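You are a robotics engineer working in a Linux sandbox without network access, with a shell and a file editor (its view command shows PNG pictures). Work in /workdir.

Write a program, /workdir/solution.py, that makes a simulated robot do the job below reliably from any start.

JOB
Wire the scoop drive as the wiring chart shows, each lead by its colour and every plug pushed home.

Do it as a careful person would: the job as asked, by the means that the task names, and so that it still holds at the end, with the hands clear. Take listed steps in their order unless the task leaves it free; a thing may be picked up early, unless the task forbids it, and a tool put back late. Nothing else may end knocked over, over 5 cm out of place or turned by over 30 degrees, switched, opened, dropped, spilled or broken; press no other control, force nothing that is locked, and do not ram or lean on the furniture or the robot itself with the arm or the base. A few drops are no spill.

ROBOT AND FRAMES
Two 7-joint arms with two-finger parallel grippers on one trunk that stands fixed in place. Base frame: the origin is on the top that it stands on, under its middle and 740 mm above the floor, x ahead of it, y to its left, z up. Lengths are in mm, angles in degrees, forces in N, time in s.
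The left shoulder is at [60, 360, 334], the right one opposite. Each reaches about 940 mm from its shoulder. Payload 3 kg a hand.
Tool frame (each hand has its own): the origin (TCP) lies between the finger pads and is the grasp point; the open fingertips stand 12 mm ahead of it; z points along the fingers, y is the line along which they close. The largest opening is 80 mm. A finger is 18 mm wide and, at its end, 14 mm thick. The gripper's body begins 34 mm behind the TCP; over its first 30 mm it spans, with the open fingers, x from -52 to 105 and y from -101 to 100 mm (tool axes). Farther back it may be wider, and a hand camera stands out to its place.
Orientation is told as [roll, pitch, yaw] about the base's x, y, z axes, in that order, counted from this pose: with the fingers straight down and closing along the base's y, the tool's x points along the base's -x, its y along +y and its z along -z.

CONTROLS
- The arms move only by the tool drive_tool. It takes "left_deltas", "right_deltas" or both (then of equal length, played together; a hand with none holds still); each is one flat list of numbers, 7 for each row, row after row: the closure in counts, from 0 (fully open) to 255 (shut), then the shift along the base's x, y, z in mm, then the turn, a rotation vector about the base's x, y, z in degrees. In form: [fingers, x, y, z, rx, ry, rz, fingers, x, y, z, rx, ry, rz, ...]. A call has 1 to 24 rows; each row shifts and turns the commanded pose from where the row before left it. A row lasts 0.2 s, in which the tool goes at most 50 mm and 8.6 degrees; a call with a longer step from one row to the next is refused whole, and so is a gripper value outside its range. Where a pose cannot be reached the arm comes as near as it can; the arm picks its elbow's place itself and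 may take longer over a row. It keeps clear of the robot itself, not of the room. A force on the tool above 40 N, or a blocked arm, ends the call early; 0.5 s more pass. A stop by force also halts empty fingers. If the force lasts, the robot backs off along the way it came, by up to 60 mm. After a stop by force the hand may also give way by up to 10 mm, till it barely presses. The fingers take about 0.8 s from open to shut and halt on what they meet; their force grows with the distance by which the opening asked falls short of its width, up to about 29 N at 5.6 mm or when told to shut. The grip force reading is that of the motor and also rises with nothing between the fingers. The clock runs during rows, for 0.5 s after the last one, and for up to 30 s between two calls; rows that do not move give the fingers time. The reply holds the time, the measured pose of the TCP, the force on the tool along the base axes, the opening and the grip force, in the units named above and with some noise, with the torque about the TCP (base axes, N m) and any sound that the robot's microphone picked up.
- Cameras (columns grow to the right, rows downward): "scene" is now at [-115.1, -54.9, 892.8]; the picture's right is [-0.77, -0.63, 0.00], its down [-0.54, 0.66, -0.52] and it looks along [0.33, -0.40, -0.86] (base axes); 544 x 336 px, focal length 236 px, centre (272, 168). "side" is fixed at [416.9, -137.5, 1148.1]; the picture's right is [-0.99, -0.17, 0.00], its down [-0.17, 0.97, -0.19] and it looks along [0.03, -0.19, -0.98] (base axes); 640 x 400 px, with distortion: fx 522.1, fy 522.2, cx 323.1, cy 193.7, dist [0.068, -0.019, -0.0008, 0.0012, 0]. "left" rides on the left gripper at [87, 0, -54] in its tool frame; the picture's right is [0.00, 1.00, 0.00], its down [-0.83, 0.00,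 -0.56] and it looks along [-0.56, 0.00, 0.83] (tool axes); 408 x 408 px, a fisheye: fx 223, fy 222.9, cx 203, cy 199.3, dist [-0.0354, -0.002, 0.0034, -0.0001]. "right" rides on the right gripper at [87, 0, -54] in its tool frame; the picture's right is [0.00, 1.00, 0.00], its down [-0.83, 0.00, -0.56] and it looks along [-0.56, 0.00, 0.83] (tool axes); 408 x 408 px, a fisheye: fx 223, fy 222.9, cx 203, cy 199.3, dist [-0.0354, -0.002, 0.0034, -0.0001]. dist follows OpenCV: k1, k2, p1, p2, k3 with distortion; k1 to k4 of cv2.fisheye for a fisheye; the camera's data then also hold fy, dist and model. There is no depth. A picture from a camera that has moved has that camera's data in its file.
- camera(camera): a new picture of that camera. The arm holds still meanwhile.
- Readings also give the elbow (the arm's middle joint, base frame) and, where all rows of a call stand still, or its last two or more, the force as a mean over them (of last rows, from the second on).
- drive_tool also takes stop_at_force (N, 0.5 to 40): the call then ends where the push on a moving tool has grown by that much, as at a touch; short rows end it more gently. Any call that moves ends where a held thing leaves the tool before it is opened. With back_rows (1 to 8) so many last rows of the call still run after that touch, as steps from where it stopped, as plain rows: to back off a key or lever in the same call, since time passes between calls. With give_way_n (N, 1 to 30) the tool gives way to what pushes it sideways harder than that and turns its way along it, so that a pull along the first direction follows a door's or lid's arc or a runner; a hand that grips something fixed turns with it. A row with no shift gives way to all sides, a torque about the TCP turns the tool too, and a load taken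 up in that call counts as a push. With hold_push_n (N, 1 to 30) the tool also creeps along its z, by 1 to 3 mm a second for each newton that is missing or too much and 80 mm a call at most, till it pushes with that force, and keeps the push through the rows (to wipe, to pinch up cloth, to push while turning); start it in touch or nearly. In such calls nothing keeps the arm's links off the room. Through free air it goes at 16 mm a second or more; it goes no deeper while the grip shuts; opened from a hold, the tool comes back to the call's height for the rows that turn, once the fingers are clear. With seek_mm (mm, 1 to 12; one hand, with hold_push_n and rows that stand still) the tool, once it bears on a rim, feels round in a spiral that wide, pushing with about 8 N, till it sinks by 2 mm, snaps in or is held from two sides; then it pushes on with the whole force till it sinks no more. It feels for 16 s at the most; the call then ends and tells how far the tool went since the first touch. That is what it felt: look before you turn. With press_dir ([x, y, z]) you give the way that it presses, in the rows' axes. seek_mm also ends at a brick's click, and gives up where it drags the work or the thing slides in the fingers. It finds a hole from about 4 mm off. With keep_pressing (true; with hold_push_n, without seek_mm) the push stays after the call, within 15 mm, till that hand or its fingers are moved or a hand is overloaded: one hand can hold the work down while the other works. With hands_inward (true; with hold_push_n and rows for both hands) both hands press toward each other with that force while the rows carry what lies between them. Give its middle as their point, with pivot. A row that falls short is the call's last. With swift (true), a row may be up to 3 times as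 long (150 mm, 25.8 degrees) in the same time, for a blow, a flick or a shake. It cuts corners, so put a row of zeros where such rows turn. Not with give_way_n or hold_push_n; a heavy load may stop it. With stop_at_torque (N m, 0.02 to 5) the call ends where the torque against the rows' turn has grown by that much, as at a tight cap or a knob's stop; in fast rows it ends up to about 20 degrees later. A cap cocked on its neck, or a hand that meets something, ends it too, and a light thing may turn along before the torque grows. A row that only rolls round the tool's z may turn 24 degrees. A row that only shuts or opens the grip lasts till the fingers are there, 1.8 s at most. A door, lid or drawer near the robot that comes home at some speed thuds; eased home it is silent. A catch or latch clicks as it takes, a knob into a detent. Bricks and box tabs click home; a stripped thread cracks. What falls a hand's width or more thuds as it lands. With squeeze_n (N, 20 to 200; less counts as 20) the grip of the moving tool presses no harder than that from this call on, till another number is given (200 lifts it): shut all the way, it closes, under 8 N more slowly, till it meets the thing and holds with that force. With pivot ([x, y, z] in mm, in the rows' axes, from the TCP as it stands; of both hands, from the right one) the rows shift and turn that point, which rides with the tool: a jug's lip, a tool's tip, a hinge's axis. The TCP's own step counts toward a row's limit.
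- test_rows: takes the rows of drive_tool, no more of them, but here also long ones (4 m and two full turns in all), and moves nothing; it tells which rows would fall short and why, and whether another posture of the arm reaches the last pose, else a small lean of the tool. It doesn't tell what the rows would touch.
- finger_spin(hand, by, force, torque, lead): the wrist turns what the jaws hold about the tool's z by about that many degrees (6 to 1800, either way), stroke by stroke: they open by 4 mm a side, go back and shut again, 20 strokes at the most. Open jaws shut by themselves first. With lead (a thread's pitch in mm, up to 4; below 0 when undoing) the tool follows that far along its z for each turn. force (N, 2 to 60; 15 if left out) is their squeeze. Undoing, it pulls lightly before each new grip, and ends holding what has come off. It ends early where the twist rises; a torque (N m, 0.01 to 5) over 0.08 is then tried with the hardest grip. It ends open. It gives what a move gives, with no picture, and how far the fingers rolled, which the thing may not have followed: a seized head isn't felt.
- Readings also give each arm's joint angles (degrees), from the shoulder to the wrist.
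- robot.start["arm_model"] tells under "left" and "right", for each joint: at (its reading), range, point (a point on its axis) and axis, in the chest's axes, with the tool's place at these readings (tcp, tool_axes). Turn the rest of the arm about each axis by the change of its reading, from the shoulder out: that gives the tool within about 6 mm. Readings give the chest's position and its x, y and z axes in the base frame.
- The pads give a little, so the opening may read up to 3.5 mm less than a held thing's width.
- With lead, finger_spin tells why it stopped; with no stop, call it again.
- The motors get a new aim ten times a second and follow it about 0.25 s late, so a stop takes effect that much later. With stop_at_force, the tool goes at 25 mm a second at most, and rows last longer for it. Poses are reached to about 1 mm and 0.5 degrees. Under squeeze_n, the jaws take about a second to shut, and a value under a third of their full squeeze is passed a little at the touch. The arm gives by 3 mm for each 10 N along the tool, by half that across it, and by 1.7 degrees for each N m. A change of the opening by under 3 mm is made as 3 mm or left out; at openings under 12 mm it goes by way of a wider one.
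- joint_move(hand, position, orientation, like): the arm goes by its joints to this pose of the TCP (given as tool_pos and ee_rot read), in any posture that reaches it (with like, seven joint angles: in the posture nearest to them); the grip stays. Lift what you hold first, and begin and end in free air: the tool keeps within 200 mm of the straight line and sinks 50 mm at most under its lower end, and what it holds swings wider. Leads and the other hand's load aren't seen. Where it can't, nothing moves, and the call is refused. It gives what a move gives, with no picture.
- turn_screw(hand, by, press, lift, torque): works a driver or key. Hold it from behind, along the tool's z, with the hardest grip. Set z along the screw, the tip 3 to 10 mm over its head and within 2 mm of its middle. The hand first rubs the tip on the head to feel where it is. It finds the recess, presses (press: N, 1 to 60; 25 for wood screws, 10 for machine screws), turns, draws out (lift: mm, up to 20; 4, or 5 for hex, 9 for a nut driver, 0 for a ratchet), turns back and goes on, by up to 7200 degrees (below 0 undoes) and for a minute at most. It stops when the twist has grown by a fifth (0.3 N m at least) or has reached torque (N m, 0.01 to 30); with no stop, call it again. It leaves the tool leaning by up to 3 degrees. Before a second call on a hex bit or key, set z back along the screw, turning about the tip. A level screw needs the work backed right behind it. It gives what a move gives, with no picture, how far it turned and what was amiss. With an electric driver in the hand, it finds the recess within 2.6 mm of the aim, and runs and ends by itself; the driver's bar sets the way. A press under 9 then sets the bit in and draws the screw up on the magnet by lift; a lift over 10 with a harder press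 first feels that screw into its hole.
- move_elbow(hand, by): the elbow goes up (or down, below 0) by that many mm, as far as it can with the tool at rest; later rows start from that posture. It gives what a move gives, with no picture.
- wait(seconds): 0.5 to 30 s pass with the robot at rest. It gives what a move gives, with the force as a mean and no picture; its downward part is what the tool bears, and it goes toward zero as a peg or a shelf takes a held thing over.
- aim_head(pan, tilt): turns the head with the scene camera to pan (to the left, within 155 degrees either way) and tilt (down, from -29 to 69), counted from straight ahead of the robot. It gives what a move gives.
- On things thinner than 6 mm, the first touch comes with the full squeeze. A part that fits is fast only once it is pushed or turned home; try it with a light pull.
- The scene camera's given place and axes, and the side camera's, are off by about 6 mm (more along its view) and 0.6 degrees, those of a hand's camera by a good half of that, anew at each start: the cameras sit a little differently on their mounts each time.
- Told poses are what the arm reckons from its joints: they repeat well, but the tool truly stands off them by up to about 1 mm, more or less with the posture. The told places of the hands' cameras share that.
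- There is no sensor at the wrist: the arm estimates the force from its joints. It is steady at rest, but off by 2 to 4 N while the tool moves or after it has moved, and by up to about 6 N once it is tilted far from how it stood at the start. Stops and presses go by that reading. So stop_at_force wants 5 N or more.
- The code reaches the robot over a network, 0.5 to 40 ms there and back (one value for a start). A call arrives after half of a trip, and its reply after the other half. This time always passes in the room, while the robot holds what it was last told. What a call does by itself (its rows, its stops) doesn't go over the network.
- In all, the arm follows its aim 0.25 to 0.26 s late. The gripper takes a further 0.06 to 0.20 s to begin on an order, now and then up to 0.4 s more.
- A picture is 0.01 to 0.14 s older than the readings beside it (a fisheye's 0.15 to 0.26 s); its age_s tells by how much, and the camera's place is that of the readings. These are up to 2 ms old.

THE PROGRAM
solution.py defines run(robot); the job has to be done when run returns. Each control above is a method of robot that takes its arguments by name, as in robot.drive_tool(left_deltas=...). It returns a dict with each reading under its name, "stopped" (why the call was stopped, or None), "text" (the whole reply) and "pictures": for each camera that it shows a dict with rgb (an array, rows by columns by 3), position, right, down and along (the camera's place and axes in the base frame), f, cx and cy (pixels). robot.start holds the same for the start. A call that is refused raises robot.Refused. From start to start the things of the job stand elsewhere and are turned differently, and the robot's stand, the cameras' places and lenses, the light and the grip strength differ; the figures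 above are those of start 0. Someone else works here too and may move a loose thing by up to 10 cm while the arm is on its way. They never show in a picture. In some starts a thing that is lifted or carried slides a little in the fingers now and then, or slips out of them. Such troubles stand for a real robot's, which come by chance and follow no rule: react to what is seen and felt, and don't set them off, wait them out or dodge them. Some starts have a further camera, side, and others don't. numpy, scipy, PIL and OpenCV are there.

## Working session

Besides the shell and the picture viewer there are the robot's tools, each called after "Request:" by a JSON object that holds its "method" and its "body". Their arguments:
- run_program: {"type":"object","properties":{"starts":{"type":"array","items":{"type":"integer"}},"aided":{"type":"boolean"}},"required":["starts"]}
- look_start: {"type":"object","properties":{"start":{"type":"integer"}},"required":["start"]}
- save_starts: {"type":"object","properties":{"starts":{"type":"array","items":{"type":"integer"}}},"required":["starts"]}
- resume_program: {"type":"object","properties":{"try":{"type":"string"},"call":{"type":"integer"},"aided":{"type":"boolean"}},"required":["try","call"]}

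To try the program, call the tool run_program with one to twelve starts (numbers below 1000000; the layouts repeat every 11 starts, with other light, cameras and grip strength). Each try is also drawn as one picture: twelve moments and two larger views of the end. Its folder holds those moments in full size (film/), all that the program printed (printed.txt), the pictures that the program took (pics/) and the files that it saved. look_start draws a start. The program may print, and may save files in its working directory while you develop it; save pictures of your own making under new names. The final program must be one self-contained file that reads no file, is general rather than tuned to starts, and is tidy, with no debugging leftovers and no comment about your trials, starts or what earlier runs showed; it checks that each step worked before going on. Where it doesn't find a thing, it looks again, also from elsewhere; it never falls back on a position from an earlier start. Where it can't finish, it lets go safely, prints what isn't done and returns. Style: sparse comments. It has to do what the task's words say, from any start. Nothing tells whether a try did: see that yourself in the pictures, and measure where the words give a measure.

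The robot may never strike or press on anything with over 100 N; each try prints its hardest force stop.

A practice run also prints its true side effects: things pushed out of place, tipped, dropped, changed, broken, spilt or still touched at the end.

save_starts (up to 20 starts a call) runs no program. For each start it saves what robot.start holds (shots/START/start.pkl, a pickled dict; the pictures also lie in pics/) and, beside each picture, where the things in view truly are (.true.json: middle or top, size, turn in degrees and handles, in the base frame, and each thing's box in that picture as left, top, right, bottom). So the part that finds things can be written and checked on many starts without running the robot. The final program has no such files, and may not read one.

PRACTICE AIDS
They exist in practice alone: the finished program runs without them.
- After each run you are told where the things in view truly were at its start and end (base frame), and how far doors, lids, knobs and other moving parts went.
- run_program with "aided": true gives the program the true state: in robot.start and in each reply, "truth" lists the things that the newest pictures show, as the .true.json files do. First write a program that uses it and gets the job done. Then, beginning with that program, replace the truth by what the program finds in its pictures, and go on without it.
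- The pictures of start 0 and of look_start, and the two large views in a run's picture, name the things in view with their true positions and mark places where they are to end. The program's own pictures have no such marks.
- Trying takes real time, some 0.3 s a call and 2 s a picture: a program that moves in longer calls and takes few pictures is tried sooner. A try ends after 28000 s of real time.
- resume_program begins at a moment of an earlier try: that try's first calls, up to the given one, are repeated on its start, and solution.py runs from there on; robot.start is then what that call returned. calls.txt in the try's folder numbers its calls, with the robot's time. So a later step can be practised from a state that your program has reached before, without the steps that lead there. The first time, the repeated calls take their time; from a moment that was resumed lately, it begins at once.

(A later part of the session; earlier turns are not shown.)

```bash
cd /workdir && cat src/a_cam.py src/b_row.py
```

```text
"""Wire the scoop drive: find the sockets, read the chart, plug in both ends of every lead."""
import re
from collections import Counter
from dataclasses import dataclass
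from itertools import combinations, product

import cv2
import numpy as np
from scipy import ndimage
from scipy.optimize import least_squares
from scipy.spatial.transform import Rotation
from scipy.special import expit

UP = np.array([0.0, 0.0, 1.0])
TOOL_DOWN = np.diag([-1.0, 1.0, -1.0])
DEBUG = {}


def turn(axes, angles):
    return Rotation.from_euler(axes, angles, degrees=True).as_matrix()


def heading(yaw):
    return np.stack([np.cos(np.radians(yaw)), np.sin(np.radians(yaw)), np.zeros(np.shape(yaw))], -1)


def bearing(vector):
    return np.degrees(np.arctan2(vector[..., 1], vector[..., 0]))


def span(vector):
    """Length as seen from above."""
    return np.hypot(vector[..., 0], vector[..., 1])


def wrap(angle, middle=0.0):
    return (angle - middle + 180.0) % 360.0 - 180.0 + middle


def frame(yaw, pitch=0.0, roll=0.0):
    """Axes ahead, left and up of a thing that points along yaw, nose raised by pitch."""
    return turn("z", yaw) @ turn("x", roll) @ turn("y", -pitch)


def box(xs, ys, zs):
    return np.array([[x, y, z] for x in xs for y in ys for z in zs], float)


def sample(image, uv, border=cv2.BORDER_REPLICATE):
    uv = np.asarray(uv, np.float32)
    return cv2.remap(image, uv[..., 0], uv[..., 1], cv2.INTER_LINEAR, borderMode=border)


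def blur(image, sigma):
    return cv2.GaussianBlur(image, (0, 0), sigma)


@dataclass
class Pose:
    pos: np.ndarray
    axes: np.ndarray

    def __matmul__(self, other):
        return Pose(self.pos + self.axes @ other.pos, self.axes @ other.axes)

    def inverse(self):
        return Pose(-self.axes.T @ self.pos, self.axes.T)

    def place(self, points):
        return self.pos + np.asarray(points, float) @ self.axes.T

    def shifted(self, by):
        return Pose(self.pos + by, self.axes)

    def at_height(self, z):
        return self.shifted((z - self.pos[2]) * UP)


def tool(pos, yaw, lean=0.0, roll=0.0):
    """Fingers down, the camera trailing the given bearing, the wrist leaning back from it."""
    return Pose(np.array(pos, float), frame(yaw, lean, roll) @ TOOL_DOWN)


# ---------------------------------------------------------------- hand cameras

PAD_HALF_WIDTH, PAD_TIP, PAD_ROOT, PAD_THICKNESS = 8.75, 9.8, -3.0, 9.35


class View:
    """A fisheye picture of a hand camera; mount is its offset and twist in the tool frame."""

    def __init__(self, picture, tcp, axes, opening, mount):
        self.rgb = picture["rgb"].astype(np.float32)
        self.tcp, self.axes, self.opening, self.mount = np.array(tcp), axes, opening, mount
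        self.told_place = np.array(picture["position"], float)
        self.told_axes = np.array([picture["right"], picture["down"], picture["along"]]).T
        self.focal = np.array([picture["f"], picture.get("fy", picture["f"])])
        self.centre = np.array([picture["cx"], picture["cy"]])
        self.dist = np.array(picture["dist"], float)

    @property
    def place(self):
        return self.told_place + self.axes @ self.mount[:3]

    def project(self, points):
        twist = Rotation.from_rotvec(self.axes @ self.mount[3:], degrees=True).as_matrix()
        q = (np.asarray(points, float) - self.place) @ (twist @ self.told_axes)
        r = np.hypot(q[..., 0], q[..., 1]) + 1e-9
        angle = np.minimum(np.arctan2(r, q[..., 2]), 1.6)
        bent = angle * np.polyval(np.r_[self.dist[::-1], 1.0], angle * angle)
        return q[..., :2] * (bent / r)[..., None] * self.focal + self.centre

    def project_tool(self, points):
        return self.project(self.tcp + np.asarray(points, float) @ self.axes.T)

    def shows(self, point):
        return sample(self.free(), self.project([[point]]), cv2.BORDER_CONSTANT)[0, 0] > 0.5

    def free(self, margin=2):
        """Pixels that show the room, not the lens rim, the hand or its fingers."""
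        mask = np.zeros(self.rgb.shape[:2], np.uint8)
        cv2.circle(mask, tuple(np.round(self.centre).astype(int)), int(1.03 * self.focal[0]), 1, -1)
        rim = self.project_tool([[19.0, y, -33.0] for y in np.linspace(-110, 110, 23)])
        parts = [np.vstack([rim, [[rim[-1, 0], 1000], [rim[0, 0], 1000]]])]
        for side in (-1, 1):
            inner = self.opening / 2
            pad = box((-9, 9), (side * inner, side * (inner + 13)), (PAD_ROOT - 2, PAD_TIP))
            neck = np.vstack([box((-10, 10), (side * (inner + 6), side * (inner + 13)), (-1,)),
                              box((-11, 11), (side * (inner + 12), side * (inner + 27)), (-22, -36))])
            parts += [cv2.convexHull(self.project_tool(p).astype(np.float32))[:, 0] for p in (pad, neck)]
        for part in parts:
            cv2.fillPoly(mask, [np.round(part * 8).astype(np.int32)], 0, shift=3)
        return cv2.erode(mask, np.ones((2 * margin + 1,) * 2, np.uint8)).astype(np.float32)


def pad_edges(opening):
    """Points on the pads' tip and back edges, each with a neighbour on its bright side."""
    points, outside = [], []
    for side in (-1, 1):
        for t in np.linspace(0.25, 0.75, 5):
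            points.append([PAD_HALF_WIDTH, side * (opening / 2 + t * PAD_THICKNESS), PAD_TIP])
            outside.append([0, 0, 0.5])
            points.append([PAD_HALF_WIDTH, side * (opening / 2 + PAD_THICKNESS),
                           PAD_ROOT + t * (PAD_TIP - PAD_ROOT)])
            outside.append([0, side * 0.5, 0])
    return np.array(points), np.array(points) + outside


def find_pad_edges(views):
    """Measure the pads' edges; gives a function for their misfit under the present mount."""
    mount = views[0].mount
    seen = [(v, np.log(blur(v.rgb.mean(2), 0.6) + 8), *pad_edges(v.opening)) for v in views]
    grid = box(*[np.arange(-11.25, 11.3, 0.75)] * 3)[:, None]
    contrast = sum((sample(grey, v.project_tool(2 * out - on - grid))
                    - sample(grey, v.project_tool(3 * on - 2 * out - grid))).clip(-0.6, 0.6).sum(1)
                   for v, grey, on, out in seen)
    mount[:3] += grid[np.argmax(contrast), 0]
    steps = np.linspace(-3.5, 3.5, 29)
    edges = []
    for view, _, on, out in seen:
        uv = view.project_tool(on)
        normal = view.project_tool(out) - uv
        normal /= np.linalg.norm(normal, axis=1, keepdims=True)
        profile = sample(blur(view.rgb.mean(2), 0.7), uv[:, None] + steps[:, None] * normal[:, None])
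        rise = np.gradient(profile, axis=1)
        weight = (rise - 0.5 * rise.max(1, keepdims=True)).clip(0) + 1e-9
        shift = (weight * steps).sum(1) / weight.sum(1)
        edges.append((view, on, uv + shift[:, None] * normal, normal))
    return lambda: np.concatenate([((v.project_tool(on) - uv) * n).sum(1) for v, on, uv, n in edges])


def mount_prior(mount):
    return mount / np.array([4.0, 4.0, 4.0, 0.3, 0.3, 0.3])


def calibrate(views):
    """Set the camera's mount so that it sees the finger pads where they are."""
    mount = views[0].mount
    pad_misfit = find_pad_edges(views)

    def misfit(guess):
        mount[:] = guess
        return np.r_[pad_misfit() / 0.4, mount_prior(guess)]

    mount[:] = least_squares(misfit, mount.copy(), loss="soft_l1").x
    return pad_misfit


# ---------------------------------------------------------------- colours

HUES = {"red": (-25, 8), "orange": (9, 42), "green": (105, 175), "blue": (200, 245)}
COLOURS = (*HUES, "black")


def ramp(value, low, high):
    return np.clip((value - low) / (high - low), 0.0, 1.0)


def tints(ratio):
    """How strongly each pixel shows each lead's colour, given its ratio to the ground's colour."""
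    hue, saturation, value = cv2.split(cv2.cvtColor(ratio.astype(np.float32), cv2.COLOR_RGB2HSV))
    hue = wrap(hue, 120.0)
    strength = ramp(saturation, 0.12, 0.5) * ramp(saturation * value, 0.06, 0.2)
    found = {name: strength * ramp(hue, low - 4, low + 2) * ramp(hue, high + 4, high - 2)
             for name, (low, high) in HUES.items()}
    found["black"] = ramp(value, 0.72, 0.4) * (1 - sum(found.values())).clip(0)
    return {name: tint.astype(np.float32) for name, tint in found.items()}


# ---------------------------------------------------------------- modules and chart

@dataclass
class Row:
    """The modules' front face: y at x = 500, the bearing into them, the depth of table before them."""
    y: float
    yaw: float = 90.0
    depth: float = 0.0

    @property
    def inward(self):
        return heading(self.yaw)

    def point(self, x, gap=0.0, z=0.0):
        x, gap, z = (np.asarray(v, float)[..., None] for v in (x, gap, z))
        return [500.0, self.y, 0.0] + (x - 500.0) * heading(self.yaw - 90) - gap * self.inward + z * UP

    def gap(self, points):
        return (self.point(500.0) - points) @ self.inward


def face_picture(view, row, xs, zs):
    """The front faces seen square on, and where they are in view."""
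    uv = view.project(row.point(xs[None], 0.0, zs[:, None]))
    return sample(view.rgb.mean(2), uv), sample(view.free(), uv, cv2.BORDER_CONSTANT)


def find_row(views):
    """The upright plane on which the views agree best."""
    xs, zs = np.arange(60.0, 960.0, 2.5), np.arange(10.0, 66.0, 2.5)

    def agreement(row):
        details = []
        for view in views:
            grey, free = face_picture(view, row, xs, zs)
            detail = np.log((grey + 8) / (cv2.blur(grey, (11, 1)) + 8))
            details.append(detail / np.sqrt(blur(detail * detail, 4) + 1e-3) * free)
        return sum((a * b).sum() for a, b in combinations(details, 2))

    rough = max((Row(y) for y in np.arange(-280.0, -60.0, 4.0)), key=agreement)
    return max((Row(rough.y + dy, 90.0 + yaw) for dy in range(-8, 9, 2) for yaw in range(-4, 5)), key=agreement)


def table_depth(views, row):
    """How far from the face the table ends: the sharpest lasting change of shade and hue."""
    gaps = np.arange(150.0, 460.0, 1.5)
    steps = []
    for view in views:
        uv = view.project(row.point(view.place[0] + np.arange(-150.0, 150.0, 3.0)[None], gaps[:, None]))
        shade = ndimage.median_filter(np.log(sample(view.rgb, uv) + 8), (21, 1, 1))
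        free = sample(view.free(6), uv, cv2.BORDER_CONSTANT)
        steps.append(((shade[6:] - shade[:-6]) * (free[6:] * free[:-6])[..., None]))
    change = np.median(np.hstack(steps), axis=1)
    step = np.abs(change.mean(1)) + 3.0 * np.ptp(change, axis=1)
    DEBUG.update(step=step, gaps=gaps[3:-3])
    return gaps[3 + np.argmax(ndimage.gaussian_filter1d(step, 1.5))] if step.max() > 0.06 else gaps[-1]


def socket_match(view, row, xs, zs):
    """Likeness of each spot of the faces to a plate with a round, twin, flat or square hole."""
    pitch = xs[1] - xs[0]
    x, z = np.abs(np.meshgrid(np.arange(-15, 15.1, pitch), np.arange(-12, 12.1, pitch)))
    holes = (3.5 - np.hypot(x, z), 2.8 - np.hypot(x - 4.7, z),
             np.minimum(6.8 - x, 3.0 - z), np.minimum(6.8 - x, 4.9 - z))
    casing = expit(np.maximum(x - 12.0, z - 10.0) / 0.7)
    templates = [-(expit(hole / 0.7) + shade * casing) for hole in holes for shade in (0.05, 0.4, 0.9)]
    grey, free = face_picture(view, row, xs, zs)
    match = np.max([cv2.matchTemplate(grey, t.astype(np.float32), cv2.TM_CCOEFF_NORMED) for t in templates], 0)
    return np.pad(match, [(n // 2, n // 2) for n in x.shape]), cv2.erode(free, np.ones(x.shape))


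def sight_socket(view, row, x, z, bare=0.9):
    """Where on the faces the view shows the socket that is expected near (x, z), or None."""
    steps = np.arange(-22.0, 22.1, 1 / 3)
    match, free = socket_match(view, row, x + steps, z + steps)
    i, j = np.unravel_index(np.argmax(match), match.shape)
    if match[i, j] < 0.75 or free[i, j] < bare:
        return None
    return row.point(x + steps[j], 0.0, z + steps[i])


def find_sockets(views, row, pad_misfit):
    """Adjust the row and the camera's mount to all sightings; gives the sockets in their order."""
    xs, zs = np.arange(40.0, 980.0), np.arange(4.0, 62.0)
    matches = []
    for view in views:
        match, free = socket_match(view, row, xs, zs)
        matches.append(ndimage.maximum_filter(match * free * (np.linalg.norm(row.point(xs) - view.place, axis=1) < 360), 5))
    response = blur(np.max(matches, 0).clip(0) ** 2, 1.0)
    line = int(np.argmax((response ** 2).sum(1)))
    along = response[line]
    peaks = np.flatnonzero(along == ndimage.maximum_filter1d(along, 61))
    peaks = np.sort(peaks[np.argsort(-along[peaks])[:2 * len(COLOURS)]])
    DEBUG.update(along=along, peaks=peaks)
    if len(peaks) < 2 * len(COLOURS) or along[peaks].min() < 0.4:
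        return None
    mount = views[0].mount
    state = np.r_[mount, row.y, row.yaw, zs[line], xs[peaks]]

    def sockets(guess):
        mount[:], row.y, row.yaw = guess[:6], guess[6], guess[7]
        return row.point(guess[9:], 0.0, guess[8])

    def misfit(guess):
        places = sockets(guess)
        errors = [view.project(places[k]) - uv for view, k, uv in sightings]
        return np.r_[np.ravel(errors) / 0.6, pad_misfit() / 0.6, mount_prior(mount)]

    for _ in range(2):
        sightings = [(view, k, sight_socket(view, row, x, state[8])) for view in views
                     for k, x in enumerate(state[9:]) if np.linalg.norm(row.point(x) - view.place) < 360]
        sightings = [(view, k, view.project(spot)) for view, k, spot in sightings if spot is not None]
        if len({k for _, k, _ in sightings}) < len(peaks):
            return None
        state = least_squares(misfit, state, loss="soft_l1").x
        places = sockets(state)
    DEBUG.update(err=misfit(state)[:2 * len(sightings)] * 0.6)
    return places


def ink_colour(absorbed):
    """The lead colour of a printed line, from the shares of red, green and blue that it takes."""
    ratio = 1 - 0.7 * absorbed / absorbed.max()
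    hue, saturation, _ = cv2.cvtColor(ratio.astype(np.float32)[None, None], cv2.COLOR_RGB2HSV)[0, 0]
    if saturation < 0.24:
        return "black"
    return min(HUES, key=lambda name: max(HUES[name][0] - wrap(hue, 120.0), wrap(hue, 120.0) - HUES[name][1]))


def read_chart(view, row):
    """Each colour's two terminals, counted from the left, read along the row of stems."""
    xs, heights = np.arange(200.0, 820.0), np.arange(290.0, 90.0, -1.0)
    terminals = 2 * len(COLOURS)
    readings = Counter()
    for skew in (0.0, 0.02, -0.02):
        zs = heights[:, None] + skew * (xs - 500.0)
        chart = cv2.blur(sample(view.rgb, view.project(row.point(xs[None], -100.0 - 0.25 * zs, zs))), (3, 3))
        paper = cv2.morphologyEx(chart, cv2.MORPH_CLOSE, np.ones((1, 21)))
        for line in 1 - chart / (paper + 1e-3):
            spans = [s for s, in ndimage.find_objects(ndimage.label(line.max(1) > 0.25)[0])]
            spans = [s for s in spans if 3 <= s.stop - s.start <= 14]
            for first in range(len(spans) - terminals + 1):
                stems = spans[first:first + terminals]
                spacing = np.diff([s.start + s.stop for s in stems])
                if spacing.max() < 2.2 * spacing.min():
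                    order = tuple(ink_colour(line[max(s.start - 3, 0):s.stop + 3].sum(0)) for s in stems)
                    readings[order] += all(order.count(name) == 2 for name in COLOURS)
    DEBUG.update(votes=+readings, n=len(readings))
    for order, votes in readings.most_common(1):
        if votes >= 6:
            return {name: [k for k in range(terminals) if order[k] == name] for name in COLOURS}
    return None
```

```bash
cd /workdir && cat src/c_plug.py src/d_arm.py src/_dbg.py
```

```text
# ---------------------------------------------------------------- plugs

# Width and height of a plug's body and the length of its nose.
PLUG_SIZES = {"red": (13, 13, 10), "orange": (13, 13, 10), "green": (17, 11, 9),
              "blue": (16, 14, 13), "black": (19, 12, 12)}
BODY_HALF = 13.0
# Weights of red, green and blue in the contrast of a plug with what is round it.
CONTRASTS = {"red": (0.5, -0.6, -0.5), "orange": (0.7, -0.2, -0.9), "green": (-0.9, 0.7, -0.3),
             "blue": (-0.8, -0.2, 0.6), "black": (-0.5, -0.5, -0.4)}
ON_TABLE = np.array([[1, 0, 0, 0, 0, 0], [0, 1, 0, 0, 0, 0], [0, 0, 0, 0, 0, 2.5]])
IN_SOCKET = np.array([[1, 0, 0, 0, 0, 0], [0, 0.3, 0, 0, 0, 0]])


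@dataclass
class Plug:
    colour: str
    pose: Pose
    score: float = 0.0

    @property
    def pos(self):
        return self.pose.pos

    @property
    def yaw(self):
        return bearing(self.pose.axes[:, 0])


def lying(colour, pos, yaw):
    return Pose(np.array([pos[0], pos[1], PLUG_SIZES[colour][1] / 2]), frame(yaw))


def outline(view, colour, pose):
    """Points of the plug that lie on its outline in the view, and the outward normals there."""
    half = np.array([BODY_HALF, *np.array(PLUG_SIZES[colour][:2]) / 2])
    corners = np.vstack([box((-1, 1), (-1, 1), (-1, 1)) * (half - 0.9 * (1 - axis)) for axis in np.eye(3)])
    uv = view.project(pose.place(corners))
    order = cv2.convexHull(uv.astype(np.float32), returnPoints=False)[:, 0]
    points, normals = [], []
    for a, b in zip(order, np.roll(order, -1)):
        edge = uv[b] - uv[a]
        length = np.linalg.norm(edge)
        count = int(length * np.linalg.norm(pose.pos - view.place) / view.focal[0] / 1.5)
        for share in (np.arange(count) + 0.5) / max(count, 1):
            points.append(corners[a] + share * (corners[b] - corners[a]))
            normals.append([edge[1] / length, -edge[0] / length])
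    across = np.cross([1.0, 0.0, 0.0], pose.inverse().place(view.place))
    across /= np.linalg.norm(across)
    for back, radius in zip(np.linspace(15.0, 27.0, 9), np.linspace(3.8, 2.4, 9)):
        for side in (across, -across):
            point = side * radius - [back, 0.0, 0.0]
            on, out = view.project(pose.place([point, point + side]))
            if cv2.pointPolygonTest(uv[order].astype(np.float32), tuple(on), True) < -1.0:
                points.append(point)
                normals.append((out - on) / np.linalg.norm(out - on))
    return np.array(points), np.array(normals)


def fit_plug(views, colour, pose, freedoms=ON_TABLE, steps=(1.5, 0.6, 0.25)):
    """Move the plug, within the given twists, till its outline shows the most contrast."""
    pictures = []
    for view in views:
        rgb, free = blur(view.rgb, 0.6), view.free(1)
        others = tints(rgb / np.median(rgb[free > 0], 0))
        own = 1 - sum(others[name] for name in HUES if name != colour).clip(0, 1)
        pictures.append((view, rgb + 6.0, free, own))
    for step in steps:
        twists = step * np.array(list(product(range(-4, 5), repeat=len(freedoms))), float) @ freedoms
        turns = Rotation.from_rotvec(twists[:, 3:], degrees=True).as_matrix()
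        total, count = 0.0, 0.0
        for view, rgb, free, own in pictures:
            points, normals = outline(view, colour, pose)
            uv = view.project(pose.place(points @ turns.transpose(0, 2, 1) + twists[:, None, :3]))
            reach = normals * max(1.0, step * view.focal[0] / np.linalg.norm(pose.pos - view.place))
            inside, outside = sample(rgb, uv - reach), sample(rgb, uv + reach)
            contrast = (2 * (inside - outside) / (inside + outside)) @ np.array(CONTRASTS[colour])
            seen = sample(free, uv[None, len(uv) // 2], cv2.BORDER_CONSTANT)
            total = total + (np.tanh(contrast / 0.45) * sample(own, uv - 2 * reach) * seen).sum(1)
            count += seen.sum()
        best = np.argmax(total)
        pose = pose @ Pose(twists[best, :3], turns[best])
    return Plug(colour, pose, total[best] / max(count, 25.0))


def ground_ratio(rgb, weight, reach):
    """Each pixel over the colour of the plain ground near it; reach is in pixels."""
    small_rgb, small_weight = (cv2.resize(a, None, fx=0.25, fy=0.25, interpolation=cv2.INTER_AREA)
                               for a in (rgb + 1, weight))
    ground = np.median(small_rgb[small_weight >= 0.5 * small_weight.max()], 0)
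    for least in (0.45, 0.7, 0.85):
        ratio = small_rgb / ground
        plain = small_weight * ramp(ratio.mean(2), least - 0.1, least) * (np.ptp(ratio, axis=2) < 0.2) + 1e-5
        ground = blur(plain[..., None] * small_rgb, reach / 4) / blur(plain, reach / 4)[..., None]
    return rgb / cv2.resize(ground, rgb.shape[1::-1])


class Plan:
    """Map of the leads' colours on the table in front of the modules."""
    PITCH, WEST, HEIGHT = 1.5, -70.0, 5.0

    def __init__(self, views, row):
        self.views, self.row = views, row
        xs, gaps = np.arange(self.WEST, 1050.0, self.PITCH), np.arange(0.0, row.depth, self.PITCH)
        self.points = row.point(xs[None], gaps[:, None], self.HEIGHT)
        layers, weights = [], []
        for view in views:
            uv = view.project(self.points)
            ranges = np.linalg.norm(self.points - view.place, axis=2)
            free = sample(view.free(), uv, cv2.BORDER_CONSTANT) * (gaps > 3)[:, None]
            free *= ranges < min(4.0 * view.place[2], 560.0)
            found = tints(ground_ratio(sample(view.rgb, uv), free, 22))
            layers.append(np.array([found[name] for name in COLOURS]))
            weights.append(free * (560.0 / ranges) ** 8)
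        total = np.sum(weights, 0)
        self.seen = (total > 0.5).astype(np.float32)
        mixed = sum(layer * weight for layer, weight in zip(layers, weights)) / (total + 1e-3)
        self.tint = dict(zip(COLOURS, mixed.astype(np.float32)))
        bodies = {name: ramp(blur(tint, 3.0 / self.PITCH), 0.6, 0.8) * (gaps > 14.0)[:, None]
                  for name, tint in self.tint.items()}
        self.obstacles = {name: sum(bodies.values()) - bodies[name] for name in COLOURS}
        self.litter = {name: blur(sum(self.tint.values()) - self.tint[name] + 2.0 * self.obstacles[name], 11.0 / self.PITCH)
                       for name in COLOURS}

    def read(self, layer, points):
        """Values of a layer at points of the table."""
        along = (points - self.row.point(self.WEST)) @ heading(self.row.yaw - 90)
        uv = np.stack([along, self.row.gap(points)], -1) / self.PITCH
        return ndimage.map_coordinates(layer, uv.reshape(-1, 2).T[::-1], order=1).reshape(along.shape)

    def best_outline(self, colour, centre):
        """The pose near the centre at which a body, bare on three sides, trails a cable."""
        half = PLUG_SIZES[colour][0] / 2
        parts = ((box(np.linspace(-10, 10, 5), np.linspace(2 - half, half - 2, 4), [0]), 1.0),
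                 (box(np.linspace(-12, 12, 5), (-half - 5, half + 5), [0]), -0.7),
                 (box((20, 25), (-4, 0, 4), [0]), -0.5),
                 (box((-18, -22, -26, -30), [0], [0]), 0.4),
                 (box((-22, -27), (-9, 9), [0]), -0.3))
        yaws = np.arange(0.0, 360.0, 10.0)
        spots = centre + box(*[np.arange(-8.0, 8.1, 2.0)] * 2, [0])
        axes = np.array([frame(yaw).T for yaw in yaws])
        score = sum(weight * self.read(self.tint[colour], spots[:, None, None] + points @ axes).mean(2)
                    for points, weight in parts)
        i, j = np.unravel_index(np.argmax(score), score.shape)
        return Plug(colour, lying(colour, spots[i], yaws[j]), score[i, j])

    def cable(self, plug, back):
        """How plainly the plug's cable shows that far behind it, and the bearing from there to the plug."""
        bends = np.arange(-36.0, 37.0, 2.0)
        tint = self.read(self.tint[plug.colour], plug.pos - back * heading(plug.yaw + bends))
        return tint.max(), plug.yaw + bends[np.argmax(tint - 0.002 * np.abs(bends))]

    def tail(self, plug):
        return np.mean([self.cable(plug, back)[0] for back in (24.0, 32.0, 40.0, 48.0)])

    def plugs(self, colour, most=2):
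        """The loose plugs of one colour, the surest first."""
        tint = self.tint[colour]
        blob = blur(tint, 4.0 / self.PITCH) - blur(tint, 14.0 / self.PITCH)
        peaks = np.argwhere((blob == ndimage.maximum_filter(blob, 13)) & (blob > 0.3))
        peaks = sorted(map(tuple, peaks), key=lambda peak: -blob[peak])[:8]
        found = []
        for rough in sorted((self.best_outline(colour, self.points[p]) for p in peaks), key=lambda p: -p.score):
            views = [v for v in self.views if v.shows(rough.pos)]
            if rough.score < 0.8 or not views or any(np.linalg.norm(rough.pos - p.pos) < 14 for p in found):
                continue
            view = min(views, key=lambda v: np.linalg.norm(v.place - rough.pos))
            plug = max((fit_plug([view], colour, lying(colour, rough.pos, rough.yaw + flip), steps=(1.3, 0.4))
                        for flip in (0, 180)), key=lambda p: p.score + 0.6 * self.tail(p))
            if plug.score > 0.5:
                found.append(Plug(colour, plug.pose, plug.score + rough.score))
        return sorted(found, key=lambda p: -p.score)[:most]


# ---------------------------------------------------------------- arms

SHOULDERS = {"left": np.array([60.0, 360.0, 0.0]), "right": np.array([60.0, -360.0, 0.0])}
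# The wrist turns this far either way from a yaw that leads the arm's own bearing.
YAW_LEAD, YAW_RANGE = {"left": -45.0, "right": 45.0}, 164.0


def sounds(reply):
    return re.findall(r"\w+", " ".join(re.findall(r"heard:(.*)", reply.get("text", ""))))


class Arm:
    def __init__(self, robot, name):
        self.robot, self.name = robot, name
        self.mount = np.zeros(6)
        self.closure = 0.0
        self.heard = set()
        self.read(robot.start)

    def read(self, reply):
        self.pose = Pose(np.array(reply[f"{self.name}_tool_pos"], float),
                         turn("xyz", reply[f"{self.name}_ee_rot"]) @ TOOL_DOWN)
        self.opening = reply[f"{self.name}_opening"]
        self.joints = np.array(reply[f"{self.name}_joint angles"], float)
        self.reply = reply
        self.heard.update(sounds(reply))
        return reply

    def yaw(self, pose):
        return wrap(bearing(pose.axes[:, 1]) - 90.0, bearing(pose.pos - SHOULDERS[self.name]) + YAW_LEAD[self.name])

    def rows(self, poses, step, swing):
        """Rows through the poses; the hand turns by way of the middle of its range."""
        rows, last = [], self.pose
        for goal in poses:
            start, yaws = last, (self.yaw(last), self.yaw(goal))
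            first, final = (turn("z", -yaw) @ pose.axes for yaw, pose in zip(yaws, (start, goal)))
            tilt = Rotation.from_matrix(final @ first.T).as_rotvec(degrees=True)
            angle = abs(yaws[1] - yaws[0]) + np.linalg.norm(tilt)
            count = int(np.ceil(max(np.linalg.norm(goal.pos - start.pos) / step, angle / swing, 1)))
            for share in np.arange(1, count + 1) / count:
                axes = Rotation.from_rotvec(share * tilt, degrees=True).as_matrix() @ first
                now = Pose(start.pos + share * (goal.pos - start.pos),
                           turn("z", yaws[0] + share * (yaws[1] - yaws[0])) @ axes)
                spin = Rotation.from_matrix(now.axes @ last.axes.T).as_rotvec(degrees=True)
                rows.append([self.closure, *(now.pos - last.pos), *spin])
                last = now
        return rows

    def deltas(self, rows):
        return {f"{self.name}_deltas": [float(v) for row in rows for v in row]}

    def drive(self, rows, **options):
        reply = self.read(self.robot.drive_tool(**self.deltas(rows), **options))
        LOG(self.name, len(rows), options, self.pose.pos, reply[f"{self.name}_ee_rot"], self.opening,
            reply[f"{self.name}_force"], self.joints.round(), reply["stopped"], notes(reply))
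        return reply

    def still(self, count):
        return [[self.closure, 0, 0, 0, 0, 0, 0]] * count

    def move(self, *poses, step=45.0, rest=0, opening=None, **options):
        """Go through the poses; tells whether the hand has arrived at the last one."""
        if opening is not None:
            self.closure = 255.0 * (1 - opening / 80.0)
        rows = self.rows(poses, step, 8.4) + self.still(rest)
        for first in range(0, len(rows), 24):
            if self.drive(rows[first:first + 24], **options)["stopped"]:
                return False
        return not poses or self.is_at(poses[-1], 4.0)

    def is_at(self, pose, tolerance):
        angle = np.degrees(Rotation.from_matrix(pose.axes @ self.pose.axes.T).magnitude())
        return np.linalg.norm(pose.pos - self.pose.pos) < tolerance and angle < tolerance

    def reaches(self, *poses):
        try:
            text = self.robot.test_rows(**self.deltas(self.rows(poses, 300.0, 45.0)))["text"]
        except self.robot.Refused:
            return False
        LOG("test", poses[-1].pos, text[:200])
        return "every row is in reach" in text

    def jump(self, pose):
        """Go by the joints, into the plain posture with the elbow straight above the arm's line."""
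        azimuth = bearing(pose.pos - SHOULDERS[self.name])
        side = np.sign(YAW_LEAD[self.name])
        like = [side * azimuth, 0.0, 0.0, 115.0, 0.0, 65.0, side * (azimuth - self.yaw(pose))]
        angles = Rotation.from_matrix(pose.axes @ TOOL_DOWN).as_euler("xyz", degrees=True)
        try:
            self.read(self.robot.joint_move(hand=self.name, position=pose.pos.tolist(),
                                            orientation=angles.tolist(), like=[float(q) for q in like]))
        except self.robot.Refused as why:
            LOG("REFUSED", why)
            return False
        LOG("jump", self.name, self.pose.pos, self.joints.round(), self.reply["stopped"], notes(self.reply))
        return self.is_at(pose, 6.0)

    def straighten(self):
        if abs(self.joints[2]) > 20.0 or abs(self.joints[4]) > 45.0:
            self.jump(self.pose)

    def look(self):
        reply = self.robot.camera(camera=self.name)
        view = View(reply["pictures"][self.name], self.pose.pos, self.pose.axes, self.opening, self.mount)
        SAVE(self, view, reply)
        return view
import pickle, sys, re
np.set_printoptions(precision=1, suppress=True, linewidth=250)
_LOG = []
_DATA = []
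def LOG(*a):
    if not _LOG: _LOG.append(open("log.txt", "w"))
    print(*a, file=_LOG[0], flush=True)
def notes(reply):
    return "t=%.0f " % reply.get("clock", -1) + " | ".join(l for l in reply["text"].split("\n") if not l.startswith(("chest", "head ", "clock", "left_", "right_")) and "allow" not in l)
def SAVE(arm, view, reply):
    view.truth = reply.get("truth", [])
    view.n = len(_DATA)
    _DATA.append(1)
    with open("data.pkl", "ab") as f:
        pickle.dump(dict(hand=arm.name, pic=reply["pictures"][arm.name], pos=arm.pose.pos, axes=arm.pose.axes, opening=arm.opening, mount=arm.mount.copy(), truth=view.truth), f)
    LOG("look", view.n)
def TRUTH(view, plug):
    T = [t for t in view.truth if t["name"] == plug.colour + " plug"]
    if not T: return ""
    t = min(T, key=lambda t: np.linalg.norm(np.array(t["centre"]) - plug.pos))
    yaw = t["yaw"] + 90
    p = np.array(t["centre"]) + heading(yaw) * (12 - PLUG_SIZES[plug.colour][2]) / 2
    return "true %s yaw %.0f tilt %s %s" % (plug.pose.inverse().place(p), wrap(yaw - plug.yaw), t["tilt"], t["foot_top_z"])
```

```bash
cd /workdir && cat src/e_plan.py
```

```text
# ---------------------------------------------------------------- choosing moves

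# From the middle of one plug to that of the other, and the slack that bows a lead before it pushes.
LEADS = {"red": (314.0, 15.0), "orange": (314.0, 15.0), "black": (366.0, 60.0),
         "green": (373.0, 60.0), "blue": (457.0, 100.0)}
# A lead that is plugged in at one end swings about a point before the socket, less what its bend takes.
BEND_GAP, BEND_LENGTH, LIFT_LENGTH = 120.0, 87.0, 15.0
# Outline of the gripper's body: ahead of the fingers (away from the camera) and to their left.
HAND_OUTLINE = np.vstack([box((-28, 28), (-101, 101), [0]), box((-105, 52), (-45, 45), [0])])
WRIST_LENGTH, WRIST_NEAREST, WRIST_FARTHEST = 210.0, 285.0, 785.0
OVER_CABLES, OVER_TABLE, UNDER_CABLES = 4.5, 2.0, 0.5
WEST_END, EAST_END, RAKE_WEST, RAKE_EAST = 300.0, 880.0, 270.0, 905.0
# Nearer to the modules than this, the gripper's body finds no room to take a plug.
SHADE = 95.0


@dataclass(frozen=True)
class Grip:
    """A plug held by its sides or farther back by its cable, the camera over tail or nose."""
    hand: str
    lean: float
    reverse: bool = False
    back: float = 0.0

    def tool(self, colour, clearance=OVER_CABLES):
        """The tool's pose in the plug's frame, the fingertips that far above its underside."""
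        sin, cos = np.sin(np.radians(self.lean)), np.cos(np.radians(self.lean))
        height = clearance + 12.0 * cos + 9.0 * abs(sin) - PLUG_SIZES[colour][1] / 2
        return Pose(np.array([-1.0 - self.back - 12.0 * sin, 0.0, height]),
                    frame(0.0, self.lean) @ turn("z", 180.0 * self.reverse) @ TOOL_DOWN)


RIGHT, LEFT = Grip("right", 12.0), Grip("left", 8.0, True)
GRIP_COSTS = {RIGHT: 0.0, Grip("right", -16.0, True): 2.0, Grip("right", 22.0): 8.0, LEFT: 25.0,
              Grip("right", 12.0, back=55.0): 30.0, Grip("right", -12.0, True, 55.0): 32.0}


@dataclass(eq=False)
class Socket:
    colour: str
    pos: np.ndarray
    bend: np.ndarray
    twin: "Socket" = None
    filled: bool = False
    doubtful: bool = False
    mendings: int = 0

    @property
    def grip(self):
        """The right arm's own base keeps it from the nearest sockets."""
        return LEFT if span(self.bend - SHOULDERS["right"]) < 240.0 else RIGHT

    @property
    def hold(self):
        """The grip on a plug that stands in this socket: as deep as the modules' tops allow."""
        return self.grip.tool(self.colour, OVER_CABLES if self.grip is LEFT else OVER_TABLE)

    @property
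    def is_far(self):
        return span((self.pos + 2.0 * self.bend) / 3.0 - SHOULDERS["right"]) > WRIST_FARTHEST + 20.0

    @property
    def overshoot(self):
        """How far out of the right arm's ground the other plug would lie if this end went in first."""
        x = self.pos[0] + np.sign(self.twin.pos[0] - self.pos[0]) * (LEADS[self.colour][0] - BEND_LENGTH)
        return max(WEST_END - x, x - EAST_END, 0.0)

    @property
    def is_due(self):
        return self.twin.filled or self.overshoot <= self.twin.overshoot

    def unwound(self, yaw):
        """The plug's bearing, counted so that turning it to 90 leaves no loop in the lead."""
        return wrap(yaw, -20.0 if self.pos[0] > self.twin.pos[0] else 200.0)


def trail(plug, path):
    """Where a plug ends up while its lead's other end goes along a path of (place, length used up).

    Also gives how far the lead was pushed or left slack, which makes the outcome unsure."""
    length, bow = LEADS[plug.colour]
    pos, yaw, pushed = plug.pos, plug.yaw, 0.0
    first_slack = max(length - path[0][1] - span(pos - path[0][0]), 0.0)
    for (start, used), (end, used_then) in zip(path, path[1:]):
        for share in np.linspace(0.1, 1.0, 10):
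            away = pos - (start + share * (end - start))
            slack = length - used - share * (used_then - used) - span(away)
            pull, push = (-slack).clip(0), (slack - max(bow, first_slack)).clip(0)
            pos = pos + (push - pull)[..., None] * heading(bearing(away))
            yaw = yaw + wrap(bearing(away) - yaw) * (1 - np.exp(-pull / 40.0))
            pushed = pushed + push
    return pos, yaw, pushed + 0.5 * (slack - push - 30.0).clip(0)


def rake_stroke(row, plug, goal):
    """From and to which gap the fingers go to push the plug to the gap that is its goal."""
    gap = row.gap(plug.pos)
    way = np.sign(goal - gap)
    extent = abs(plug.pose.axes[:, :2].T @ row.inward) @ [20.0, PLUG_SIZES[plug.colour][0] / 2]
    return max(gap - way * (extent + 18.0), 17.0), goal - way * (extent + 6.0)


@dataclass
class Move:
    value: float
    kind: str
    plug: Plug
    socket: Socket
    spot: np.ndarray
    yaw: float = 0.0
    grip: Grip = None
    other: Plug = None

    def is_like(self, move):
        return self.socket is move.socket and self.grip is move.grip and span(self.plug.pos - move.plug.pos) < 15.0


class Planner:
    """Weighs what can be done with a lead by how easily its plugs can be taken afterwards."""

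    def __init__(self, plan, sockets):
        self.plan, self.row, self.sockets = plan, plan.row, sockets
        xs, gaps = np.meshgrid(np.arange(WEST_END, EAST_END, 12.0), np.arange(120.0, self.row.depth - 55.0, 12.0))
        self.spots = self.row.point(xs.ravel(), gaps.ravel())
        self.ends = {colour: self.find_ends(colour) for colour in dict.fromkeys(s.colour for s in sockets if not s.filled)}
        self.plugs = [plug for ends in self.ends.values() for plug, _ in ends]
        self.shaded = [p for p in self.plugs if RAKE_WEST < p.pos[0] < RAKE_EAST and self.row.gap(p.pos) < SHADE]

    def margins(self, grip, pos, yaw):
        """How clear the hand is of the modules there, and how far within its reach (mm)."""
        ahead, left, sin = heading(yaw), heading(yaw + 90.0), np.sin(np.radians(grip.lean))
        pos = pos - grip.back * ahead
        corners = np.array([pos + ((-x if grip.reverse else x) - 34.0 * sin) * ahead + y * left
                            for x, y, _ in HAND_OUTLINE])
        stretch = span(pos - WRIST_LENGTH * sin * ahead - SHOULDERS[grip.hand])
        twist = abs(yaw - self.middle_yaw(grip, pos))
        reach = np.min([stretch - WRIST_NEAREST, WRIST_FARTHEST - stretch, 2.0 * (YAW_RANGE - 6.0 - twist),
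                        span(corners - SHOULDERS["right"]).min(0) - 120.0], 0)
        return self.row.gap(corners).min(0) - 5.0, reach

    def fits(self, grip, pos, yaw):
        return np.min(self.margins(grip, pos, yaw), 0) > 0

    def middle_yaw(self, grip, pos):
        """The plug's bearing at which the wrist is in the middle of its range."""
        return bearing(pos - SHOULDERS[grip.hand]) + YAW_LEAD[grip.hand] + 180.0 * grip.reverse

    def litter(self, colour, pos):
        return 100.0 * self.plan.read(self.plan.litter[colour], pos)

    def in_lane(self, colour, pos):
        """Whether a plug there is in the way of one that has to be raked out of the shade."""
        lanes = [abs(pos[..., 0] - p.pos[0]) < 42.0 for p in self.shaded if p.colour != colour]
        return np.any(lanes, 0) & (self.row.gap(pos) < 175.0)

    def spoil(self, colour, pos):
        return self.litter(colour, pos) + 25.0 * self.in_lane(colour, pos) - self.safety(pos)

    def safety(self, pos):
        """Falls below zero towards the table's edge."""
        room = self.row.depth - self.row.gap(pos)
        return 0.2 * (room - 100.0).clip(None, 0) + (room - 40.0).clip(None, 0)

    def blocks(self, colour, footprint):
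        return self.plan.read(self.plan.obstacles[colour], footprint).max() > 0.8

    def prospect(self, socket, pos, yaw):
        """How well a plug for this socket would lie there, 30 at best; the right hand can pass it on."""
        ease = -np.inf
        for grip in {socket.grip, RIGHT}:
            clear, reach = self.margins(grip, pos, socket.unwound(yaw))
            ease = np.maximum(ease, np.minimum(clear.clip(-15.0, 30.0), reach) - 30.0 * (grip is not socket.grip))
        return ease - self.spoil(socket.colour, pos)

    def tethered_yaw(self, socket, pos):
        """The bearing that a plug takes there while its lead's other end is in this socket."""
        outward = self.row.yaw - 180.0
        return outward + 1.5 * wrap(bearing(pos - socket.pos + 30.0 * self.row.inward) - outward)

    def tethered_spots(self, socket):
        """The worth of each spot, and the bearing there, for a plug whose lead is in the twin socket."""
        yaws = self.tethered_yaw(socket.twin, self.spots)
        strain = span(self.spots - socket.twin.bend) - LEADS[socket.colour][0] + BEND_LENGTH
        value = self.prospect(socket, self.spots, yaws) - (-strain - 25.0).clip(0)
        return np.where(strain < 8.0, value, -np.inf), yaws

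    def find_ends(self, colour):
        """The lead's plugs that lie in view, each with the socket on its own side."""
        free = [s for s in self.sockets if s.colour == colour and not s.filled]
        plugs = sorted(self.plan.plugs(colour, len(free)), key=lambda p: p.pos[0])
        if len(plugs) == 1 and len(free) == 2 and abs(plugs[0].yaw) < 90.0:
            free = free[1:]
        return list(zip(plugs, free))

    def insertion(self, plug, socket, other):
        """Plug this end in, by way of the spot that tows the other end to the best place."""
        yaw = socket.unwound(plug.yaw)
        if not socket.is_due or not self.fits(socket.grip, plug.pos, yaw):
            return None
        crossed = max(self.litter(plug.colour, plug.pos) - 3.0, 0.0)
        if socket.twin.filled:
            return Move(30.0 - crossed, "insert", plug, socket, plug.pos, yaw, socket.grip)
        spots = np.vstack([plug.pos, self.spots])
        yaws = np.clip(socket.unwound(bearing(spots - other.pos)), min(yaw, 90.0), max(yaw, 90.0))
        stops = [socket.twin, socket] if socket.is_far else [socket]
        pos, _, unsure = trail(other, [(plug.pos, LIFT_LENGTH), (spots, LIFT_LENGTH),
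                                       *((stop.bend, BEND_LENGTH) for stop in stops)])
        turned = self.tethered_yaw(socket, pos)
        value = self.prospect(socket.twin, pos, turned) - 0.4 * unsure - crossed
        value -= 0.02 * (span(spots - plug.pos) + span(spots - stops[0].bend) - span(plug.pos - stops[0].bend))
        value[1:][self.margins(socket.grip, spots, yaws)[1][1:] < 15.0] = -np.inf
        best = np.argmax(value)
        return Move(value[best], "insert", plug, socket, spots[best], yaws[best], socket.grip,
                    Plug(plug.colour, lying(plug.colour, pos[best], turned[best])))

    def relocation(self, plug, socket, other, grip, needless):
        """Lay this plug where it, or the one that it tows, is easier to take."""
        spots, yaw = self.spots, wrap(plug.yaw, self.middle_yaw(grip, plug.pos))
        if not self.fits(grip, plug.pos, yaw):
            return None
        if socket.twin.filled:
            value, yaws = self.tethered_spots(socket)
            value -= needless
        else:
            pos, turned, unsure = trail(other, [(plug.pos, 0.0), (spots, 0.0)])
            yaws = bearing(spots - pos)
            towed = self.prospect(socket.twin, pos, turned) - self.spoil(plug.colour, spots)
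            laid = self.prospect(socket, spots, yaws) + self.safety(pos) - 10.0 - needless
            value = np.maximum(towed if socket.twin.is_due else -np.inf, laid if socket.is_due else -np.inf)
            value -= 0.5 * unsure
        yaws = wrap(yaws, yaw)
        value[~self.fits(grip, spots, yaws) | (span(spots - plug.pos) < 25.0)] = -np.inf
        value -= 0.02 * span(spots - plug.pos)
        best = np.argmax(value)
        return Move(value[best] - 20.0 - GRIP_COSTS[grip], "relocate", plug, socket, spots[best], yaws[best], grip)

    def resting_place(self, socket, other=None):
        """Spot and bearing for a plug that would not go in, such that its lead stays on the table."""
        colour = socket.colour
        if socket.twin.filled:
            value, yaws = self.tethered_spots(socket)
        else:
            if other is None:
                yaw = bearing(socket.twin.pos - socket.pos)
                other = Plug(colour, lying(colour, socket.bend + (LEADS[colour][0] - BEND_LENGTH) * heading(yaw), yaw))
            pos, _, unsure = trail(other, [(socket.bend, BEND_LENGTH), (self.spots, 0.0)])
            yaws = bearing(self.spots - pos)
            value = self.prospect(socket, self.spots, yaws) + 2.0 * self.safety(pos) - 0.2 * unsure
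        yaws = socket.unwound(yaws)
        best = np.argmax(np.where(self.fits(socket.grip, self.spots, yaws), value, -np.inf))
        return self.spots[best], yaws[best]

    def is_hemmed(self, plug, grip):
        """Whether another lead's plug lies where the fingers would come down."""
        beside = (6.0 if grip.back else PLUG_SIZES[plug.colour][0] / 2) + np.arange(3.0, 22.0, 3.0)
        return self.blocks(plug.colour, plug.pose.place(box(np.arange(-10.0, 9.0, 3.0) - grip.back, [*beside, *-beside], [0])))

    def picks(self, plug, socket, other, grips=GRIP_COSTS):
        """The best of each kind of move that begins by taking this plug."""
        colour, moves = plug.colour, [self.insertion(plug, socket, other)]
        ready = self.fits(socket.grip, plug.pos, socket.unwound(plug.yaw)) and not self.is_hemmed(plug, socket.grip)
        needless = 45.0 * (ready and not self.in_lane(colour, plug.pos))
        for grip in grips:
            yaw = self.plan.cable(plug, grip.back)[1] if grip.back else plug.yaw
            moves.append(self.relocation(Plug(colour, lying(colour, plug.pos, yaw)), socket, other, grip, needless))
        moves = [move for move in moves if move and move.value > -np.inf]
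        for move in moves:
            held = move.plug.pose.place([-move.grip.back, 0.0, 0.0])
            move.value -= (1.5 if move.grip.back else 0.5) * self.litter(colour, held)
            move.value -= 100.0 * self.is_hemmed(move.plug, move.grip)
        return moves

    def in_loop(self, x, gap):
        """Whether that spot is within the loop of a lead that is plugged in at both ends."""
        return gap < 160.0 and any(s.filled and s.twin.filled and s.pos[0] - 25.0 < x < s.twin.pos[0] + 25.0
                                   and s.pos[0] < s.twin.pos[0] for s in self.sockets)

    def rakings(self, plug, socket, other):
        """Push the plug square to the row, out of the modules' shade or the other leads' way."""
        gap, x = self.row.gap(plug.pos), plug.pos[0]
        beside = min((abs(s.pos[0] - x) for s in self.sockets if s.filled), default=np.inf)
        if not RAKE_WEST < x < RAKE_EAST or not 22.0 < gap < self.row.depth or (gap < 70.0 and beside < 45.0):
            return []
        moves = []
        for goal in np.arange(120.0, self.row.depth - 70.0, 12.0):
            spot, start = self.row.point(x, goal), rake_stroke(self.row, plug, goal)[0]
            outward = np.sign(goal - gap)
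            if abs(goal - gap) < 20.0 or (goal > 135.0 and outward > 0 and self.in_loop(x, start)):
                continue
            then = self.picks(Plug(plug.colour, lying(plug.colour, spot, plug.yaw)), socket, other, list(GRIP_COSTS)[:2])
            landing = self.row.point(x + np.arange(-18.0, 19.0, 3.0)[:, None], start + np.arange(-9.0, 10.0, 3.0))
            lane = self.row.point(x + np.arange(-24.0, 25.0, 6.0)[:, None], np.arange(gap, goal, 4.0 * outward))
            cost = 15.0 + 0.15 * abs(goal - gap) + 0.4 * self.litter(plug.colour, lane[4]).max()
            cost += (20.0 if gap < SHADE else 100.0) * self.blocks(plug.colour, lane)
            cost += 100.0 * (self.blocks(plug.colour, landing) or self.in_loop(x, start))
            if then:
                moves.append(Move(max(move.value for move in then) - cost, "rake", plug, socket, spot))
        return sorted(moves, key=lambda move: -move.value)[:1]

    def buried(self, move):
        """How many plugs by the modules would be shut in by the lead that this move plugs in."""
        west, east = sorted((move.socket.pos[0], move.socket.twin.pos[0]))
        return sum(west - 45.0 < p.pos[0] < east + 45.0 for p in self.shaded
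                   if move.kind == "insert" and p.colour != move.plug.colour)

    def makes_room(self, move):
        before, after = self.in_lane(move.plug.colour, np.array([move.plug.pos, move.spot]))
        return move.kind == "relocate" and move.value > -25.0 and before and not after

    def frees(self, move):
        return move.kind == "rake" and any(plug is move.plug for plug in self.shaded)

    def moves(self, colour):
        ends = self.ends[colour]
        moves = []
        for plug, socket in ends:
            unseen = lying(colour, plug.pose.place([-LEADS[colour][0], 0.0, 0.0]), plug.yaw + 180.0)
            other = next((p for p, _ in ends if p is not plug), Plug(colour, unseen))
            moves += self.picks(plug, socket, other) + self.rakings(plug, socket, other)
        return moves
```

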